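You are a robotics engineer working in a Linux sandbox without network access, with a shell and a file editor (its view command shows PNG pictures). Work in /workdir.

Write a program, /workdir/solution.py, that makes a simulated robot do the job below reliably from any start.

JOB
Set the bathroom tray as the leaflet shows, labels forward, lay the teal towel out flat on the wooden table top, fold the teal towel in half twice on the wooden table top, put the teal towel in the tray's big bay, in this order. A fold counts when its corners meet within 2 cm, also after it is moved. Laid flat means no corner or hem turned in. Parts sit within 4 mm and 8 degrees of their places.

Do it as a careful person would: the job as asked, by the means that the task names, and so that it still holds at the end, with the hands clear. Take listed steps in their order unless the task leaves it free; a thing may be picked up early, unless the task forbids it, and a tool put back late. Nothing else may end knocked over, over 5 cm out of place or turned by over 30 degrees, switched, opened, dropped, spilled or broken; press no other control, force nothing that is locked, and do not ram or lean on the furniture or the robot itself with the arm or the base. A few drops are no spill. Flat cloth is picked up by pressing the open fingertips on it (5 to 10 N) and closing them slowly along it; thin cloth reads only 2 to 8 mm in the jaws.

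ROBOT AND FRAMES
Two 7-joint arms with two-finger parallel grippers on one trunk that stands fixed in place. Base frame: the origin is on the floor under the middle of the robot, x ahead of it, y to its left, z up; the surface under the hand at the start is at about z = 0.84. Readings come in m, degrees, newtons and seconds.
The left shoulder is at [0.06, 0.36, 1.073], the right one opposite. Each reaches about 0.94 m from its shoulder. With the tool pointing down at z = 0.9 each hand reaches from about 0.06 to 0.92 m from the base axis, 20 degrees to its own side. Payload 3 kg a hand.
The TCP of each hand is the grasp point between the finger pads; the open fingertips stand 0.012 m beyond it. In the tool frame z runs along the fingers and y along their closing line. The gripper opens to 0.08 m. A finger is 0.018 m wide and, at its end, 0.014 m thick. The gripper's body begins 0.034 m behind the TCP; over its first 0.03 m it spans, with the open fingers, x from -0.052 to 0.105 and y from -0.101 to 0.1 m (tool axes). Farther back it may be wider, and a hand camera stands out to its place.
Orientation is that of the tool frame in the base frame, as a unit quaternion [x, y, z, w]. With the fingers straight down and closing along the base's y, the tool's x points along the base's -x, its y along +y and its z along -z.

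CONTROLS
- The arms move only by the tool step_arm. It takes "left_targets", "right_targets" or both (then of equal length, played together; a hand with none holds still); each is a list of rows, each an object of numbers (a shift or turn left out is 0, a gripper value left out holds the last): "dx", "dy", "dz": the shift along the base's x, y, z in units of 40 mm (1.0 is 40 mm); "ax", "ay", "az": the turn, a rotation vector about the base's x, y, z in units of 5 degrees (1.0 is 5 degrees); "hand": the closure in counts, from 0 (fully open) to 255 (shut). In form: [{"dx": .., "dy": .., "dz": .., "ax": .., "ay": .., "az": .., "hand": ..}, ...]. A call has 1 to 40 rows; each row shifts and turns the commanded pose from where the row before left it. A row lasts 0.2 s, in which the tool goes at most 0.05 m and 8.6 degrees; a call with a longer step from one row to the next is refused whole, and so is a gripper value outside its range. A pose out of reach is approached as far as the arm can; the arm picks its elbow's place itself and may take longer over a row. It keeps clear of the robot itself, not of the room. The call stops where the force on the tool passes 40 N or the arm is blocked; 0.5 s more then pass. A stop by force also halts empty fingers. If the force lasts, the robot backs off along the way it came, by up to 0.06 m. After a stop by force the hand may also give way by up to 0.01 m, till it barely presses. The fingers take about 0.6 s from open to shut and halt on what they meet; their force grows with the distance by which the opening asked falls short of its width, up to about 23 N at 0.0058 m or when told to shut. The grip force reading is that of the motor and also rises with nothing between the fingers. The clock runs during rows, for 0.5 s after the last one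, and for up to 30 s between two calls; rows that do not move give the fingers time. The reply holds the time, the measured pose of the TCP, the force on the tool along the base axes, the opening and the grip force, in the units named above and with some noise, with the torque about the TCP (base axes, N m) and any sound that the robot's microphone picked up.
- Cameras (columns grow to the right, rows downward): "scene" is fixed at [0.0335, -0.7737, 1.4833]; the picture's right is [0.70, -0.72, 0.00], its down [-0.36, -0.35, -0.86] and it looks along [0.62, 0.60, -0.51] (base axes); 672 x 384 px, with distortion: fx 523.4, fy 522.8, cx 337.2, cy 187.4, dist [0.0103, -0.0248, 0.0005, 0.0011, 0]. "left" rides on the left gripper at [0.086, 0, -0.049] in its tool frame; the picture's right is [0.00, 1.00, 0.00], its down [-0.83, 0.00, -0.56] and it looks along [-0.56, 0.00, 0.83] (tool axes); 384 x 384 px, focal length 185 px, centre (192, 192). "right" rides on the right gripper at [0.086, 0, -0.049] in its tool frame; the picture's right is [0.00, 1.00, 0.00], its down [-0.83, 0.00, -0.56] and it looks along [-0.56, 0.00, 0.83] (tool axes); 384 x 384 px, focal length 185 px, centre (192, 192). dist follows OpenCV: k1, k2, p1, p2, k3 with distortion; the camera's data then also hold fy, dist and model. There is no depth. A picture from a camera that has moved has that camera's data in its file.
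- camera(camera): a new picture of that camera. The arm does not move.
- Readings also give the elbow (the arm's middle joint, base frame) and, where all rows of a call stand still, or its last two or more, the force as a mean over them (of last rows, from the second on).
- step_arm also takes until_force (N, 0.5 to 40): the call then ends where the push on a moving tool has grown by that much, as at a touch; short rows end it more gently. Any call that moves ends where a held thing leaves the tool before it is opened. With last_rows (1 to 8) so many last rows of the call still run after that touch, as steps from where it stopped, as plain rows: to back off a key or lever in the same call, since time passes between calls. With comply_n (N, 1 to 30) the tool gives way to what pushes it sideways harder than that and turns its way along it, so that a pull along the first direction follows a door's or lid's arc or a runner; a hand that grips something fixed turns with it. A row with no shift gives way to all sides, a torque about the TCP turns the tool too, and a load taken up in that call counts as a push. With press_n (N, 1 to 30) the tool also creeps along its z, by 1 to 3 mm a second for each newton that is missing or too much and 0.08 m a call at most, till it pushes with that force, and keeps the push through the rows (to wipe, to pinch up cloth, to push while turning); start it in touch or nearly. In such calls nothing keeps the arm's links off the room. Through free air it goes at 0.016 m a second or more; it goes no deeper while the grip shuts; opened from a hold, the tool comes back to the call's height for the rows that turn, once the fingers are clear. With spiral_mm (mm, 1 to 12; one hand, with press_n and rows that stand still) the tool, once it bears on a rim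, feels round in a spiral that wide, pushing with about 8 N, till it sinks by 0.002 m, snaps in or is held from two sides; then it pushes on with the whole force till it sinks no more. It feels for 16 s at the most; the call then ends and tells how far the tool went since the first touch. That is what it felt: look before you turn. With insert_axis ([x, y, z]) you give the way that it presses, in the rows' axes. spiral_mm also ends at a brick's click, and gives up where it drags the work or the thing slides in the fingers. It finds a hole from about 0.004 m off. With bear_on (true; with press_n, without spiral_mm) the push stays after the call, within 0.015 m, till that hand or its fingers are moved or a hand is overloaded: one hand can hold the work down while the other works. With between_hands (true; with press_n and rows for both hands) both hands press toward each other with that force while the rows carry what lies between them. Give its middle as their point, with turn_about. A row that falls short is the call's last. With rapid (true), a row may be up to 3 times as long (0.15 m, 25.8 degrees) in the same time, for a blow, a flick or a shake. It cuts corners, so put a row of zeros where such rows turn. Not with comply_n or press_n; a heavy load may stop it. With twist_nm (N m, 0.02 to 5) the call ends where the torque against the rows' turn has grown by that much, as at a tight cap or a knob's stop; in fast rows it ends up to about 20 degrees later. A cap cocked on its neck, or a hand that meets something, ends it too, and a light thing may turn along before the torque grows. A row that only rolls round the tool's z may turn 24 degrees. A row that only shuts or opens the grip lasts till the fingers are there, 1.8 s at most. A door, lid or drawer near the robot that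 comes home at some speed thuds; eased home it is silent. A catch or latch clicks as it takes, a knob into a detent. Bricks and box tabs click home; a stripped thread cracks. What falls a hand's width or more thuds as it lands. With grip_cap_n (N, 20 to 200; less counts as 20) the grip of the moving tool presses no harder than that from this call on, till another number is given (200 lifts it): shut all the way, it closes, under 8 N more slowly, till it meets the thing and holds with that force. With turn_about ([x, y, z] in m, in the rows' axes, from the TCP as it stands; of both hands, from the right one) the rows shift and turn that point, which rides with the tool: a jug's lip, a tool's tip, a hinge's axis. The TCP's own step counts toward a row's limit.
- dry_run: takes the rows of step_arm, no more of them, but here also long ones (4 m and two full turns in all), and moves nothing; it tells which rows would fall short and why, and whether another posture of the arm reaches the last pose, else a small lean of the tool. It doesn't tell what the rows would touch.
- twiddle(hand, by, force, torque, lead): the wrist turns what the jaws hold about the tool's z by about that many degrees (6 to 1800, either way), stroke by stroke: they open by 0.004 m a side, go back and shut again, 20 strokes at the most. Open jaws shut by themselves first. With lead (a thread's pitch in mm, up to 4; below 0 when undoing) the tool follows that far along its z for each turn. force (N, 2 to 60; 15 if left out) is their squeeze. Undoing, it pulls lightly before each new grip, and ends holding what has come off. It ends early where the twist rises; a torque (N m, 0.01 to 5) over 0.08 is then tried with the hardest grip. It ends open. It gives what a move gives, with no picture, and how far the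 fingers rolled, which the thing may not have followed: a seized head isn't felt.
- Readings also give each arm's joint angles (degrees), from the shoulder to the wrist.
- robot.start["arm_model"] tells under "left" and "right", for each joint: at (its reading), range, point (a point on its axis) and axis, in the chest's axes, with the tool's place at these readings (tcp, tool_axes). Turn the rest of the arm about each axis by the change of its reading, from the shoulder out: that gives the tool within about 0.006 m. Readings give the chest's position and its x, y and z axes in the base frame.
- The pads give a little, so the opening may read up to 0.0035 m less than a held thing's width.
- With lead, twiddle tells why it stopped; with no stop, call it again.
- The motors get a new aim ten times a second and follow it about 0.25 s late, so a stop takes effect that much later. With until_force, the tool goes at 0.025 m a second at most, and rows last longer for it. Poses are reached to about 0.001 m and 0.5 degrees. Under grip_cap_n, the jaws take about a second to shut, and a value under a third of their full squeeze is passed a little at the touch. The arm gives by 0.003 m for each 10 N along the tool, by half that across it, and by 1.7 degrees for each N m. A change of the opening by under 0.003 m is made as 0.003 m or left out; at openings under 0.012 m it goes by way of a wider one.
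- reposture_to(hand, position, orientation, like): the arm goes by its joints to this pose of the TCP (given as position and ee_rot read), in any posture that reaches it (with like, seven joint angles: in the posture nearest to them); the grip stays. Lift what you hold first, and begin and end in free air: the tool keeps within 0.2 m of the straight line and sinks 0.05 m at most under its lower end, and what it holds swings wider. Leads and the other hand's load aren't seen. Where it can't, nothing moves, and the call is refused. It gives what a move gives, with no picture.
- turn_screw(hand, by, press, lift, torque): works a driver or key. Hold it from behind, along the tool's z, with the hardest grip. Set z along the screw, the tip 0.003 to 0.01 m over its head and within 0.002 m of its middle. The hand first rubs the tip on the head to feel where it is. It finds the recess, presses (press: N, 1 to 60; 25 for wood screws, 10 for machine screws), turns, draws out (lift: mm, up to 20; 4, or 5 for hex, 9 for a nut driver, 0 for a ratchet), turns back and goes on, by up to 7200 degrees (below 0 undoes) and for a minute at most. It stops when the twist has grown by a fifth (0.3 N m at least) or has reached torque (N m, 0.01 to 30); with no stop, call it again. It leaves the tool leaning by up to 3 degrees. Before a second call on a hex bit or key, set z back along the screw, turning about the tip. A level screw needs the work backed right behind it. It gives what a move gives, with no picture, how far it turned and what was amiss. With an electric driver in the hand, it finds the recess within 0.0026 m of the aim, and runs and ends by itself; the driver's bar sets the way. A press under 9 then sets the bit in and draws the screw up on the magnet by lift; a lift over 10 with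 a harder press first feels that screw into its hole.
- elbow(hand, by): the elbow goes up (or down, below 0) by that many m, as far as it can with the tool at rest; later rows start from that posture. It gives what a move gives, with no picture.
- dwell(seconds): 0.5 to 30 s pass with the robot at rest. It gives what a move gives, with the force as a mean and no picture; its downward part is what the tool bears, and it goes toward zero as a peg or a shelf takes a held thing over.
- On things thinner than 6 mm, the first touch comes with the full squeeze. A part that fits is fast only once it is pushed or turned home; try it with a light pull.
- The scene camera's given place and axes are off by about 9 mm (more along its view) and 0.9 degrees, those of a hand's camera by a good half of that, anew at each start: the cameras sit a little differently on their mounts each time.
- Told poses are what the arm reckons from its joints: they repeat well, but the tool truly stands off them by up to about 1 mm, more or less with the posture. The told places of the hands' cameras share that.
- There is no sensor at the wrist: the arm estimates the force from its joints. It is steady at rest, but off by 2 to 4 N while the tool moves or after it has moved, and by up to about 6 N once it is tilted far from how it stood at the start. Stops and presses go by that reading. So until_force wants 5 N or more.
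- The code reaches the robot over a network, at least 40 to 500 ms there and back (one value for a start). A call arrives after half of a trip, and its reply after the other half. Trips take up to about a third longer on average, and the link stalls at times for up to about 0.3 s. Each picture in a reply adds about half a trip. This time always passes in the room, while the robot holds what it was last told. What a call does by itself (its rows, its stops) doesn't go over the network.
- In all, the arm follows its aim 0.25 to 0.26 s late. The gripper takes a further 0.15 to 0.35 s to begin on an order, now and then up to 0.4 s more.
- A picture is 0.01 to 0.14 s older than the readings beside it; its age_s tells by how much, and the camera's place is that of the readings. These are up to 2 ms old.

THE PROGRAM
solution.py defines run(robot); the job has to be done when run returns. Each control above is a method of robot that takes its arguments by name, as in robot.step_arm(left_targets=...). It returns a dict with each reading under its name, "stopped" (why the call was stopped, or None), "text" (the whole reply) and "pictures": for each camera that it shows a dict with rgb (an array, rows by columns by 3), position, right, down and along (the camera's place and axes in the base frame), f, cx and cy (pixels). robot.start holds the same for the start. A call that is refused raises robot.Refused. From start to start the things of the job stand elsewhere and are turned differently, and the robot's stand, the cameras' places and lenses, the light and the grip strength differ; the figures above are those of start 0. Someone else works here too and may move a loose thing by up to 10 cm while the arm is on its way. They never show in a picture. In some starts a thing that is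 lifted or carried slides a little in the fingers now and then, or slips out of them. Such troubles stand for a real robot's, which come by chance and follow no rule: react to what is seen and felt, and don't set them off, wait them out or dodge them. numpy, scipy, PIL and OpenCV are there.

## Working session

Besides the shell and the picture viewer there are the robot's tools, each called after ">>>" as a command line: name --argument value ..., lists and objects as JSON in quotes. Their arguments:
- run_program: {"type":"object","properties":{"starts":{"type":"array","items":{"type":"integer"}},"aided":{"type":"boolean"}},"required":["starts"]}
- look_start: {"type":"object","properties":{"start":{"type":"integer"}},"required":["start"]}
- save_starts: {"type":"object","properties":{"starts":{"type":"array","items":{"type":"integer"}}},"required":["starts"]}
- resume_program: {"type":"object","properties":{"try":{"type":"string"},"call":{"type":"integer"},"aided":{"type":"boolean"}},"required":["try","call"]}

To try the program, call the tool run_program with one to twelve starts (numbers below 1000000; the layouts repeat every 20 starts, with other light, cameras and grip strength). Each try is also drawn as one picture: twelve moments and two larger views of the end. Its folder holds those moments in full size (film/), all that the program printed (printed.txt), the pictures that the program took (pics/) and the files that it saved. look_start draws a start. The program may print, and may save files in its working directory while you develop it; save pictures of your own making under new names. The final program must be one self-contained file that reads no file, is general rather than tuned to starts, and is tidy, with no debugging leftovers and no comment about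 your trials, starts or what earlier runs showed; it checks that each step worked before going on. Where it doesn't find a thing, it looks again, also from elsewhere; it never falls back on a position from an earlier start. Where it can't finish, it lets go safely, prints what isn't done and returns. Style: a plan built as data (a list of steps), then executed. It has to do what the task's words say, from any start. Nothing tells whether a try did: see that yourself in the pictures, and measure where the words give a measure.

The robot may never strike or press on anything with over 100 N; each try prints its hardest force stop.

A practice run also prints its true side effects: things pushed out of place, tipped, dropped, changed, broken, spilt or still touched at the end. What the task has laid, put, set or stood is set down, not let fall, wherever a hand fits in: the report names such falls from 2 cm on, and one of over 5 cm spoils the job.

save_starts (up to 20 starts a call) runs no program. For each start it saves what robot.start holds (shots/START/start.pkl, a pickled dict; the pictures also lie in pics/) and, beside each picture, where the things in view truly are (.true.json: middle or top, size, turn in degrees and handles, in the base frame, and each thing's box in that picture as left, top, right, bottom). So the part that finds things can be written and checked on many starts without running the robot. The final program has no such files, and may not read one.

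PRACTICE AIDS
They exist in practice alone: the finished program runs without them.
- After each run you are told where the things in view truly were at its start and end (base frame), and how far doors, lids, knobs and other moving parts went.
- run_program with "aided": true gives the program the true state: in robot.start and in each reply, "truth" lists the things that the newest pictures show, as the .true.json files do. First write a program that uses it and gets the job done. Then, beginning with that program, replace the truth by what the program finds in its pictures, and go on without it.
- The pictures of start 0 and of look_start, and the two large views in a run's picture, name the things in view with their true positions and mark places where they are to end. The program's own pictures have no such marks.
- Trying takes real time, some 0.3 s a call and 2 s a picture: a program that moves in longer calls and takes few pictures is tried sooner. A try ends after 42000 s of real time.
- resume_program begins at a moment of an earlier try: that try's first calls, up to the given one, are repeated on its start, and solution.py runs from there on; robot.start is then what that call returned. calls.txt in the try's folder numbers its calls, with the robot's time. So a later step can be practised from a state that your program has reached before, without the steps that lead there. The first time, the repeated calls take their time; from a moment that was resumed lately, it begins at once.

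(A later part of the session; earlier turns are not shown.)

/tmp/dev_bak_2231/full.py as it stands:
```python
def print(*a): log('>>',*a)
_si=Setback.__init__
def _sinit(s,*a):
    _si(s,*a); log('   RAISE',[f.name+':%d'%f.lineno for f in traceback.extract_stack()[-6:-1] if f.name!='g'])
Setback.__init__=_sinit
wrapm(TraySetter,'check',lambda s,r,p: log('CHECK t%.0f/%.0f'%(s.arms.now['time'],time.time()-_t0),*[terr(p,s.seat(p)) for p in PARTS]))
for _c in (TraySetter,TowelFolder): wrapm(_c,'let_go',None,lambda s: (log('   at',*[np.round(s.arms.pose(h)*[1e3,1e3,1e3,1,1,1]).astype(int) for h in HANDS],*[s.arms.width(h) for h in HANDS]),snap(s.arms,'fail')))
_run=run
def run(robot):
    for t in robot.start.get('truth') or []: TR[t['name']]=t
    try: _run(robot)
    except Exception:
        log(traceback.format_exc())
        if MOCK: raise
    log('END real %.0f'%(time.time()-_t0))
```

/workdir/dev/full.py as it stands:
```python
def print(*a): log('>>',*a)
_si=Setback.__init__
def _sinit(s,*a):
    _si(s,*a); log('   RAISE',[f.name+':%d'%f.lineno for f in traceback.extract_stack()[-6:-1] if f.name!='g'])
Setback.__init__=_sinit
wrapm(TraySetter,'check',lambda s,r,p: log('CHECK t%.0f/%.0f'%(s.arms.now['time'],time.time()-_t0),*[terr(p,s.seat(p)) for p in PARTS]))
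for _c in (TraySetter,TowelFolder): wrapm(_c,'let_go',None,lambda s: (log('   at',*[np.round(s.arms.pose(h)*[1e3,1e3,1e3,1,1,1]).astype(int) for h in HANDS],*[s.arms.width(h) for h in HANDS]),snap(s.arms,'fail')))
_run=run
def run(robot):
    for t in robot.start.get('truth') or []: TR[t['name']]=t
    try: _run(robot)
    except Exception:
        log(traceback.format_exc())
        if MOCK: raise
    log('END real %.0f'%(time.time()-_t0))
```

```bash
cd /workdir; ls; ls dev; wc -l dev/{core,see,find,room,tray,cloth,towel,main}.py; cat dev/mkfull.sh; nproc
```

```text
__pycache__
dev
pics
runs
shots
solution.py
start0
v
cloth.py
core.py
dbg.py
dbgt.py
dbgw.py
e1.py
e10.py
e11.py
e12.py
e13.py
e14.py
e15.py
e16.py
e17.py
e18.py
e19.py
e2.py
e20.py
e21.py
e22.py
e3.py
e4.py
e5.py
e6.py
e7.py
e8.py
e9.py
find.py
fit_held.py
full.py
last.sh
lg.sh
lib0.py
main.py
mk.sh
mkfull.sh
mock.py
mocktray.py
multi.sh
pv.py
rect.py
room.py
see.py
show.py
t_askew.py
t_cornerA.py
t_heap.py
t_held.py
t_label.py
t_label2.py
t_like.py
t_loc.py
t_plan.py
t_surv.py
t_tip.py
tl.sh
towel.py
tray.py
ts.sh
tw0.py
var.py
vt.py
   217 dev/core.py
   149 dev/see.py
   383 dev/find.py
   106 dev/room.py
   543 dev/tray.py
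   134 dev/cloth.py
   382 dev/towel.py
    63 dev/main.py
  1977 total
#!/bin/bash
X="dev/cloth.py dev/towel.py dev/main.py" /workdir/dev/mk.sh dev/dbgw.py dev/full.py "$@"
2
```

```bash
cd /workdir; cat dev/core.py
```

```text
import itertools
import math
from dataclasses import dataclass
from functools import partial
from typing import Callable

import cv2
import numpy as np
from scipy import ndimage, optimize
from scipy.sparse import csgraph
from scipy.spatial.transform import Rotation

HANDS = ("left", "right")
SHOULDER = {"left": np.array([0.06, 0.36, 1.073]), "right": np.array([0.06, -0.36, 1.073])}
SIDE = {"left": 1.0, "right": -1.0}
TOOL_DOWN = np.diag([-1.0, 1.0, -1.0])
TABLE = 0.84
FINGERTIP = 0.012
WRIST_REACH = 0.705
REST_JOINTS = [-26.0, -45.0, 0.0, 142.0, 0.0, 83.0, -36.0]


class Setback(Exception):
    """A step did not work out; it may be tried again."""


def other_than(hand):
    return HANDS[hand == "left"]


def unit(v):
    v = np.asarray(v, float)
    return v / max(np.linalg.norm(v), 1e-12)


def heading(v):
    return math.degrees(math.atan2(v[1], v[0]))


def towards(degrees):
    return np.array([math.cos(math.radians(degrees)), math.sin(math.radians(degrees))])


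def left_of(v):
    return np.array([-v[1], v[0]])


def wrap(angle, period=360.0):
    return (angle + period / 2) % period - period / 2


def turned(v, degrees):
    """The plane vector or vectors v, turned about the origin."""
    c, s = towards(degrees)
    return np.asarray(v, float) @ np.array([[c, s], [-s, c]])


def pose(xy, z, yaw, lean=(0.0, 0.0)):
    """A tool pose: the TCP, the way its camera faces, and the way and degrees its fingers lean."""
    return np.array([xy[0], xy[1], z, yaw, lean[0], lean[1]], float)


def shifted(p, dx=0.0, dy=0.0, dz=0.0):
    return p + np.array([dx, dy, dz, 0, 0, 0])


def leaning(lean):
    """The turn that swings the lower end of an upright thing this way, by so many degrees."""
    return Rotation.from_rotvec([lean[1], -lean[0], 0.0], degrees=True).as_matrix()


def tool_axes(p):
    return leaning(p[4:]) @ Rotation.from_euler("z", p[3], degrees=True).as_matrix() @ TOOL_DOWN


def pose_of(place, axes, about):
    """The pose of a tool with these axes, with its yaw within half a turn of the given one."""
    lean = unit(axes[:2, 2]) * math.degrees(math.acos(np.clip(-axes[2, 2], -1, 1)))
    return pose(place, place[2], about + wrap(heading(leaning(-lean) @ -axes[:, 0]) - about), lean)


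def bearing(hand, xy):
    return heading(np.asarray(xy[:2]) - SHOULDER[hand][:2])


def wrist_angles(hand, p):
    """About what the last two joints read at this pose with the elbow up: the wrist's bend, and its turn (-209 to 119)."""
    axes = tool_axes(p)
    along, centre = axes[:, 2], p[:3] - 0.207 * axes[:, 2] - SHOULDER[hand]
    forearm, outward = np.r_[unit(centre[:2]), 0.0], np.zeros(3)
    for _ in range(5):
        outward = unit(outward + unit(forearm - forearm @ along * along))
        wrist = centre - 0.088 * outward
        span = np.linalg.norm(wrist)
        slope = math.asin(wrist[2] / span) - math.acos(min((span ** 2 + 0.0476) / (0.7856 * span), 1.0)) - 0.2116
        forearm = np.r_[unit(wrist[:2]) * math.cos(slope), math.sin(slope)]
    upright = SIDE[hand] * (p[3] - bearing(hand, p))
    turn = SIDE[hand] * heading(-outward @ axes)
    return math.degrees(math.acos(forearm @ along)), upright + wrap(turn - upright)


def easy_yaw(hand, xy, yaw, period=360.0):
    """The equivalent of the yaw that is nearest to the middle of the wrist's range."""
    middle = bearing(hand, xy) - 45.0 * SIDE[hand]
    return middle + wrap(yaw - middle, period)


def wrist_distance(hand, p):
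    along = tool_axes(p)[:, 2]
    v = p[:3] - 0.207 * along - SHOULDER[hand]
    axial = v @ along
    return math.hypot(math.sqrt(max(v @ v - axial * axial, 0.0)) - 0.088, axial)


def in_reach(hand, p):
    """The pose, leaning away from the shoulder as far as is needed to reach it."""
    p = p.copy()
    for _ in range(70):
        if wrist_distance(hand, p) <= WRIST_REACH:
            break
        p[4:] += towards(bearing(hand, p))
    return p


def counts(opening):
    return float(np.clip(255.0 * (1.0 - opening / 0.08), 0.0, 255.0))


class Arms:
    """Moves the two arms along straight lines between poses and keeps the newest readings."""

    def __init__(self, robot):
        self.robot = robot
        self.now = robot.start

    def call(self, control, **arguments):
        try:
            reply = getattr(self.robot, control)(**arguments)
        except self.robot.Refused as refusal:
            raise Setback(f"{control} was refused: {refusal}") from refusal
        if "left_position" in reply:
            self.now = reply
        return reply

    def axes(self, hand):
        return Rotation.from_quat(self.now[hand + "_ee_rot"]).as_matrix()

    def pose(self, hand):
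        place = self.now[hand + "_position"]
        return pose_of(place, self.axes(hand), bearing(hand, place) + SIDE[hand] * self.now[hand + "_joint angles"][6])

    def width(self, hand):
        return self.now[hand + "_width"]

    def push(self, hand):
        return self.now[hand + "_ft_force"][2]

    def move(self, paths, step=0.045, turn=8.0, opening=None, rest=0, **options):
        """Takes each hand through its list of poses; the hands pass their poses together."""
        paths = {h: [self.pose(h)] + list(np.atleast_2d(path)) for h, path in paths.items()}
        rows = {h: [] for h in paths}
        for leg in range(1, len(next(iter(paths.values())))):
            spans = [path[leg] - path[leg - 1] for path in paths.values()]
            need = max(max(np.linalg.norm(s[:3]) / step, np.linalg.norm(s[3:]) / turn) for s in spans)
            for hand, path in paths.items():
                stops = np.linspace(path[leg - 1], path[leg], max(1, math.ceil(need - 1e-6)) + 1)
                rows[hand] += [self.row(a, b) for a, b in zip(stops, stops[1:])]
        for hand_rows in rows.values():
            hand_rows += [{} for _ in range(rest)]
            if opening is not None:
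                hand_rows[0]["hand"] = counts(opening)
        if step > 0.05 or turn > 8.3:
            options["rapid"] = True
        return self.play(rows, **options)

    def travel(self, paths, **options):
        """A brisk move through free air."""
        return self.move(paths, step=0.08, turn=20.0, **options)

    @staticmethod
    def row(a, b):
        turn = Rotation.from_matrix(tool_axes(b) @ tool_axes(a).T).as_rotvec(degrees=True)
        values = np.r_[(b[:3] - a[:3]) / 0.04, turn / 5.0]
        return {key: float(v) for key, v in zip(("dx", "dy", "dz", "ax", "ay", "az"), values)}

    def play(self, rows, **options):
        for first in range(0, len(next(iter(rows.values()))), 40):
            reply = self.call("step_arm", **{h + "_targets": r[first:first + 40] for h, r in rows.items()}, **options)
            if reply["stopped"]:
                if "left the tool" in reply["stopped"] or "until_force" not in options:
                    raise Setback(reply["stopped"])
                break
        return reply

    def touch(self, paths, force, step=0.004):
        """Moves slowly till the push on the hand has grown by the force; tells whether it did."""
        return bool(self.move(paths, step=step, until_force=force)["stopped"])

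    def straighten(self, hand):
        """At the hand's resting place, brings its elbow back up where it has wandered."""
        if np.abs(np.subtract(self.now[hand + "_joint angles"], REST_JOINTS)).max() > 30.0:
            self.call("reposture_to", hand=hand, position=list(self.now[hand + "_position"]),
                      orientation=list(self.now[hand + "_ee_rot"]), like=REST_JOINTS)

    def grip(self, hands, openings, **options):
        """Takes the fingers through these openings with the arms at rest."""
        return self.play({h: [{"hand": counts(o)} for o in np.atleast_1d(openings)] for h in hands}, **options)

    def miss(self, hand, goal):
        """How far the hand stands from the pose: in m and in degrees."""
        turn = Rotation.from_matrix(tool_axes(goal) @ self.axes(hand).T).magnitude()
        return np.linalg.norm(self.pose(hand)[:3] - goal[:3]), math.degrees(turn)

    def check(self, hand, goal):
        distance, angle = self.miss(hand, goal)
        if distance > 0.008 or angle > 4.0:
            raise Setback(f"the {hand} hand fell short of its goal")
```

```bash
cd /workdir; cat dev/see.py dev/room.py
```

```text
def disc(radius, corners=32):
    angles = np.arange(corners) * 2 * np.pi / corners
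    return radius * np.c_[np.cos(angles), np.sin(angles)]


def slab(length, width, rounding=0.002):
    """The outline of a rectangle with rounded corners."""
    arc = turned(disc(rounding, 16), 11.25)
    return arc + np.sign(arc) * [length / 2 - rounding, width / 2 - rounding]


def solid(*levels):
    """The corners of a convex body that has these outlines at these heights."""
    return np.vstack([np.c_[outline, np.full(len(outline), z)] for outline, z in levels])


def is_askew(place):
    return len(place) > 4


def placed(points, place):
    """The points of a thing that stands at this place: x, y, z, its turn and, if it is askew, its lean."""
    points = np.c_[turned(points[:, :2], place[3]), points[:, 2]]
    return (points @ leaning(place[4:]).T if is_askew(place) else points) + place[:3]


def ramp(values, low, high):
    return np.clip((values - low) / (high - low), 0.0, 1.0)


TABLE_TONES = np.array([0.12, -0.26, 5.15])

# How surely a pixel has a colour, by its redness, blueness and brightness against the table's wood.
COLOURS = {
    "orange": lambda red, blue, light: ramp(red, 0.08, 0.18) * np.maximum(
        ramp(blue, -0.35, -0.75) * ramp(light, -1.5, -1.0), ramp(blue, 0.05, -0.05) * ramp(light, -0.3, -0.1)),
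    "green": lambda red, blue, light: ramp(red, -0.2, -0.55) * ramp(blue, 0.1, -0.05),
    "pink": lambda red, blue, light: ramp(red - 0.25 * blue, -0.05, 0.08) * ramp(blue, 0.08, 0.26) * ramp(light, -1.7, -1.2),
    "blue": lambda red, blue, light: ramp(blue, 0.3, 0.55) * ramp(red, 0.2, 0.05),
    "yellow": lambda red, blue, light: ramp(blue + 3 * red, -0.12, -0.4) * ramp(red, -0.3, -0.15) * ramp(blue, -0.08, -0.25) * ramp(light, -1.3, -0.8),
    "white": lambda red, blue, light: ramp(blue - red, 0.1, 0.3) * ramp(abs(red + 0.08), 0.2, 0.1) * ramp(blue, 0.45, 0.35) * ramp(light, -0.9, -0.3),
    "label": lambda red, blue, light: ramp(blue, -0.02, 0.12) * ramp(abs(red + 0.05), 0.25, 0.12) * ramp(light, -1.9, -1.4),
    "teal": lambda red, blue, light: ramp(red, -0.15, -0.55) * ramp(blue, -0.15, 0.0) * ramp(blue, 0.5, 0.4),
    "wood": lambda red, blue, light: ramp(abs(red), 0.14, 0.08) * ramp(blue, 0.16, 0.1) * ramp(blue, -0.4, -0.3) * ramp(light, -1.1, -0.8),
    "brown": lambda red, blue, light: ramp(red + 0.4 * blue, 0.05, 0.18) * ramp(light, -0.1, -0.4),
}


class View:
    """A picture of a hand's camera, with the pose of that hand and the error of the camera's mount."""

    def __init__(self, picture, tcp, tool, opening, mount):
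        self.rgb = picture["rgb"].astype(np.float32)
        self.focal = picture["f"]
        self.centre = np.array([picture["cx"], picture["cy"]]) - 0.5
        self.told_origin = np.array(picture["position"], float)
        self.told_axes = np.array([picture["right"], picture["down"], picture["along"]], float).T
        self.tcp, self.tool = np.array(tcp, float), tool
        self.set_mount(mount)
        self.opening = opening
        self.free = ~self.hand_mask(opening)
        logs = np.log(cv2.GaussianBlur(self.rgb, (0, 0), 0.6) + 4.0)
        tones = np.dstack([logs[..., 0] - logs[..., 1], logs[..., 2] - logs[..., 1], logs[..., 1]])
        wood = self.free & np.all(np.abs(tones - TABLE_TONES) < [0.1, 0.16, 0.6], 2)
        table = np.median(tones[wood], 0) if wood.sum() > 2000 else TABLE_TONES
        gain = np.clip(TABLE_TONES[1] / table[1], 0.85, 1.4)
        self.tones = (tones - table) * [gain, gain, 1.0]
        smooth = np.where(self.free[..., None], cv2.GaussianBlur(np.sqrt(self.rgb), (0, 0), 0.6), np.float32("nan"))
        self.slopes = [cv2.Sobel(smooth, -1, *order, scale=1 / 8) for order in ((1, 0), (0, 1))]

    def colour(self, *names):
        """How surely each pixel has one of these colours; not a number where the hand hides it."""
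        sure = np.max([COLOURS[name](*np.moveaxis(self.tones, 2, 0)) for name in names], 0)
        return np.where(self.free, sure, np.nan)

    def set_mount(self, mount):
        self.origin = self.told_origin + self.told_axes @ mount[:3]
        self.axes = self.told_axes @ Rotation.from_rotvec(mount[3:]).as_matrix()

    def pixels(self, points):
        local = (points - self.origin) @ self.axes
        return self.centre + self.focal * local[..., :2] / np.maximum(local[..., 2:], 1e-3)

    def points(self, pixels, z):
        """Where the rays of these pixels meet the level z."""
        flat = (np.asarray(pixels, float) - self.centre) / self.focal
        rays = np.concatenate([flat, np.ones_like(flat[..., :1])], -1) @ self.axes.T
        return self.origin + rays * (z - self.origin[2]) / np.minimum(rays[..., 2:], -1e-3)

    def mask(self, *solids):
        covered = np.zeros(self.rgb.shape[:2], np.uint8)
        for corners in solids:
            hull = cv2.convexHull(np.clip(self.pixels(corners), -1e4, 1e4).astype(np.float32))
            cv2.fillConvexPoly(covered, np.round(hull * 16).astype(np.int32), 1, shift=4)
        return covered > 0

    def hand_mask(self, opening):
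        tip = slab(0.024, 0.021) + [0.0, opening / 2 + 0.007]
        root = slab(0.030, 0.026) + [0.0, opening / 2 + 0.020]
        fingers = [solid((tip, 0.014), (tip, -0.010)), solid((tip, 0.0), (root, -0.020), (root, -0.036))]
        parts = fingers + [f * [1, -1, 1] for f in fingers] + [solid((slab(0.05, 0.22), -0.030), (slab(0.05, 0.22), -0.07))]
        return self.mask(*(self.tcp + part @ self.tool.T for part in parts))

    def sample(self, image, pixels):
        """The image at these pixels; not a number outside it."""
        pixels = np.asarray(pixels, np.float32)
        return cv2.remap(image.astype(np.float32), pixels[..., 0], pixels[..., 1], cv2.INTER_LINEAR,
                         borderValue=(math.nan,) * 3)

    def outline(self, solids, spacing=3.0):
        """Points of the solids that lie on their joint silhouette, and its outward normals in the picture."""
        flats = [self.pixels(corners).astype(np.float32) for corners in solids]
        hulls = [cv2.convexHull(flat, returnPoints=False)[:, 0] for flat in flats]
        points, normals = [], []
        for corners, flat, hull in zip(solids, flats, hulls):
            sides = flat[np.roll(hull, -1)] - flat[hull]
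            lengths = np.maximum(np.linalg.norm(sides, axis=1), 1e-6)
            ends = np.cumsum(lengths)
            stops = np.linspace(0.0, ends[-1], int(np.clip(ends[-1] / spacing, 12, 300)), endpoint=False)
            k = np.searchsorted(ends, stops)
            share = (1.0 - (ends[k] - stops) / lengths[k])[:, None]
            near, far = hull[k], np.roll(hull, -1)[k]
            depth = np.maximum((corners - self.origin) @ self.axes[:, 2], 1e-3)[:, None]
            share = share * depth[near] / (share * depth[near] + (1 - share) * depth[far])
            spots = corners[near] * (1 - share) + corners[far] * share
            bare = np.ones(len(spots), bool)
            for other, other_hull in zip(flats, hulls):
                if other is not flat:
                    bare &= [cv2.pointPolygonTest(other[other_hull], tuple(p), True) < -1.0 for p in self.pixels(spots)]
            points.append(spots[bare])
            normals.append((sides[k][:, ::-1] * [1, -1] / lengths[k, None])[bare])
        return np.vstack(points), np.vstack(normals)

    def edges(self, image, points, normals, reach):
        """Near each point, the pixel where the image falls most steeply along the normal, and that fall."""
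        steps = np.arange(-reach - 1.5, reach + 1.6, 0.5)
        start = self.pixels(points)
        line = start[:, None] + steps[:, None] * normals[:, None]
        aside = normals[:, None, ::-1] * [1, -1]
        profile = sum(self.sample(image, line + k * aside) for k in (-1, 0, 1)) / 3
        fall = profile[:, :-4] - profile[:, 4:]
        seen = np.isfinite(fall).all(1)
        fall = np.nan_to_num(fall)
        best = np.argmax(fall[:, 1:-1] * (1.0 - 0.3 * (steps[3:-3] / reach) ** 2), 1) + 1
        before, peak, after = (fall[np.arange(len(best)), best + k] for k in (-1, 0, 1))
        nudge = np.clip(0.5 * (after - before) / np.maximum(2 * peak - before - after, 1e-6), -1, 1)
        return start + (steps[best + 2] + 0.5 * nudge)[:, None] * normals, np.where(seen, np.maximum(peak, 0.0), 0.0), seen


def shell(x, y, up, spacing):
    """Points on the faces of a box, in the tool frame; up counts from the TCP toward the wrist."""
    ticks = [np.linspace(a, b, math.ceil((b - a) / spacing) + 1) for a, b in (x, y, up)]
    grid = np.stack(np.meshgrid(*ticks, indexing="ij"), -1)
    face = np.ones(grid.shape[:3], bool)
    face[1:-1, 1:-1, 1:-1] = False
    return grid[face] * [1, 1, -1]


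HAND_BODY = np.vstack([
    shell((-0.021, 0.021), (-0.103, 0.103), (0.034, 0.055), 0.016),
    shell((-0.027, 0.027), (-0.103, 0.103), (0.065, 0.085), 0.016),
    shell((-0.033, 0.033), (-0.103, 0.103), (0.10, 0.18), 0.018),
    shell((-0.052, -0.03), (-0.02, 0.02), (0.038, 0.056), 0.014),
    shell((0.03, 0.11), (-0.018, 0.018), (0.045, 0.09), 0.016),
    solid(*((disc(0.039 if up < 0.12 else 0.046, 16), -up) for up in np.arange(0.07, 0.21, 0.015)))])


def hand_points(*openings):
    """Points on the hand with its fingers at these openings, in the tool frame."""
    finger = np.vstack([shell((-0.009, 0.009), (0.0, 0.014), (-FINGERTIP, 0.008), 0.007),
                        shell((-0.011, 0.011), (0.006, 0.026), (0.018, 0.034), 0.011)])
    return np.vstack([HAND_BODY] + [(finger + [0.0, opening / 2, 0.0]) * [1, side, 1] for opening in openings for side in (1, -1)])


def block(place, size, rounding=0.0):
    """An upright prism with rounded corners that stands at this place."""
    return np.array([place[0], place[1], place[2] + size[2] / 2, *towards(place[3]), *np.divide(size, 2), rounding])


def clearance(points, blocks):
    """The least distance of the points from the blocks, up to 0.02 m."""
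    least, low, high = 0.02, points.min(0), points.max(0)
    for x, y, z, cos, sin, half_x, half_y, half_z, rounding in blocks:
        span = np.array([abs(cos) * half_x + abs(sin) * half_y, abs(sin) * half_x + abs(cos) * half_y, half_z]) + least
        if np.any(low > (x, y, z) + span) or np.any(high < (x, y, z) - span):
            continue
        dx, dy, dz = (points - (x, y, z)).T
        over_x = np.maximum(np.abs(cos * dx + sin * dy) - half_x + rounding, 0.0)
        over_y = np.maximum(np.abs(cos * dy - sin * dx) - half_y + rounding, 0.0)
        beside = np.maximum(np.hypot(over_x, over_y) - rounding, 0.0)
        least = min(least, np.hypot(beside, np.maximum(np.abs(dz) - half_z, 0.0)).min())
    return least


def pose_clearance(p, points, blocks):
    return clearance(p[:3] + points @ tool_axes(p).T, blocks)


def reachable(hand, p):
    if wrist_distance(hand, p) > WRIST_REACH + 0.003:
        return False
    bend, turn = wrist_angles(hand, p)
    return bend >= 12.0 and -200.0 <= turn <= 116.0


def leg_is_free(hand, a, b, points, blocks, margin):
    stops = math.ceil(np.linalg.norm((b - a)[:3]) / 0.015 + np.linalg.norm((b - a)[3:]) / 9.0)
    return all(wrist_distance(hand, p) <= WRIST_REACH + 0.008 and pose_clearance(p, points, blocks) >= margin
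               for p in np.linspace(a, b, stops + 1)[1:])


def bends(start, goal, load, blocks, stops):
    """The stops on the shortest level way on which the load, given by points about its place, keeps clear."""
    nodes = np.vstack([start, stops, goal])
    lengths = np.zeros((len(nodes), len(nodes)))
    for (i, a), (j, b) in itertools.combinations(enumerate(nodes), 2):
        length = np.linalg.norm(b - a)
        line = np.c_[np.linspace(a, b, math.ceil(length / 0.01) + 1), np.zeros(math.ceil(length / 0.01) + 1)]
        room = clearance((line[:, None] + load).reshape(-1, 3), blocks)
        lengths[i, j] = (room >= 0.0045) * (length + 0.02 + 10.0 * max(0.012 - room, 0.0))
    before = csgraph.dijkstra(lengths, directed=False, indices=0, return_predecessors=True)[1]
    way, node = [], before[-1]
    while node > 0:
        way, node = [nodes[node]] + way, before[node]
    return way


def route(hand, start, goal, points, blocks, load=None, stops=None):
    """The poses of the lowest free way from start to goal, or None. A load is carried round things by way of the stops."""
    margin = 0.009 if load is None else 0.004
    ends = [min(margin, pose_clearance(p, points, blocks) - 0.001) for p in (start, goal)]
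    for level in np.arange(min(start[2], goal[2]), max(start[2], goal[2], 1.12) + 0.02, 0.02):
        first, last = (shifted(p, dz=max(level - p[2], 0.0)) for p in (start, goal))
        ways = [[]]
        if load is not None:
            ways = [bends(first[:2], last[:2], load + [0.0, 0.0, level], blocks, stops)]
            ways += sorted(stops[:, None], key=lambda way: np.linalg.norm(way - [start[:2], goal[:2]], axis=1).sum())[:10]
        for way in ways:
            middle = [np.r_[xy, level, between[3:]] for xy, between in zip(way, np.linspace(first, last, len(way) + 2)[1:])]
            path = [start, first, *middle, last, goal]
            margins = [ends[0], *[max(min(ends), 0.003)] * (len(middle) + 1), ends[1]]
            if all(leg_is_free(hand, a, b, points, blocks, least) for a, b, least in zip(path, path[1:], margins)):
                return [b for a, b in zip(path, path[1:]) if np.any(a != b)] or [goal]
    return None


# Place and size in the tray's frame: its walls and its strip.
TRAY_BLOCKS = (((-0.136, 0.0, 0.0), (0.008, 0.30, TRAY_RIM)), ((0.136, 0.0, 0.0), (0.008, 0.30, TRAY_RIM)),
               ((0.0, -0.146, 0.0), (0.28, 0.008, TRAY_RIM)), ((0.0, 0.101, 0.0), (0.28, 0.098, TRAY_RIM)))
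# What the hands keep out of beside the tray: the scale's pan, its body, the tub and the laundry in it.
KEEP_OUT = (((0.264, 0.269, 0.206), (0.324, 0.334, 0.02), 0.0), ((0.264, 0.269, 0.19), (0.29, 0.30, 0.02), 0.0),
            ((0.261, 0.27, 0.0), (0.24, 0.21, 0.16), 0.01),
            ((-0.046, 0.301, 0.0), (0.27, 0.22, 0.098), 0.01), ((-0.04, 0.31, 0.0), (0.2, 0.16, 0.14), 0.05))
```

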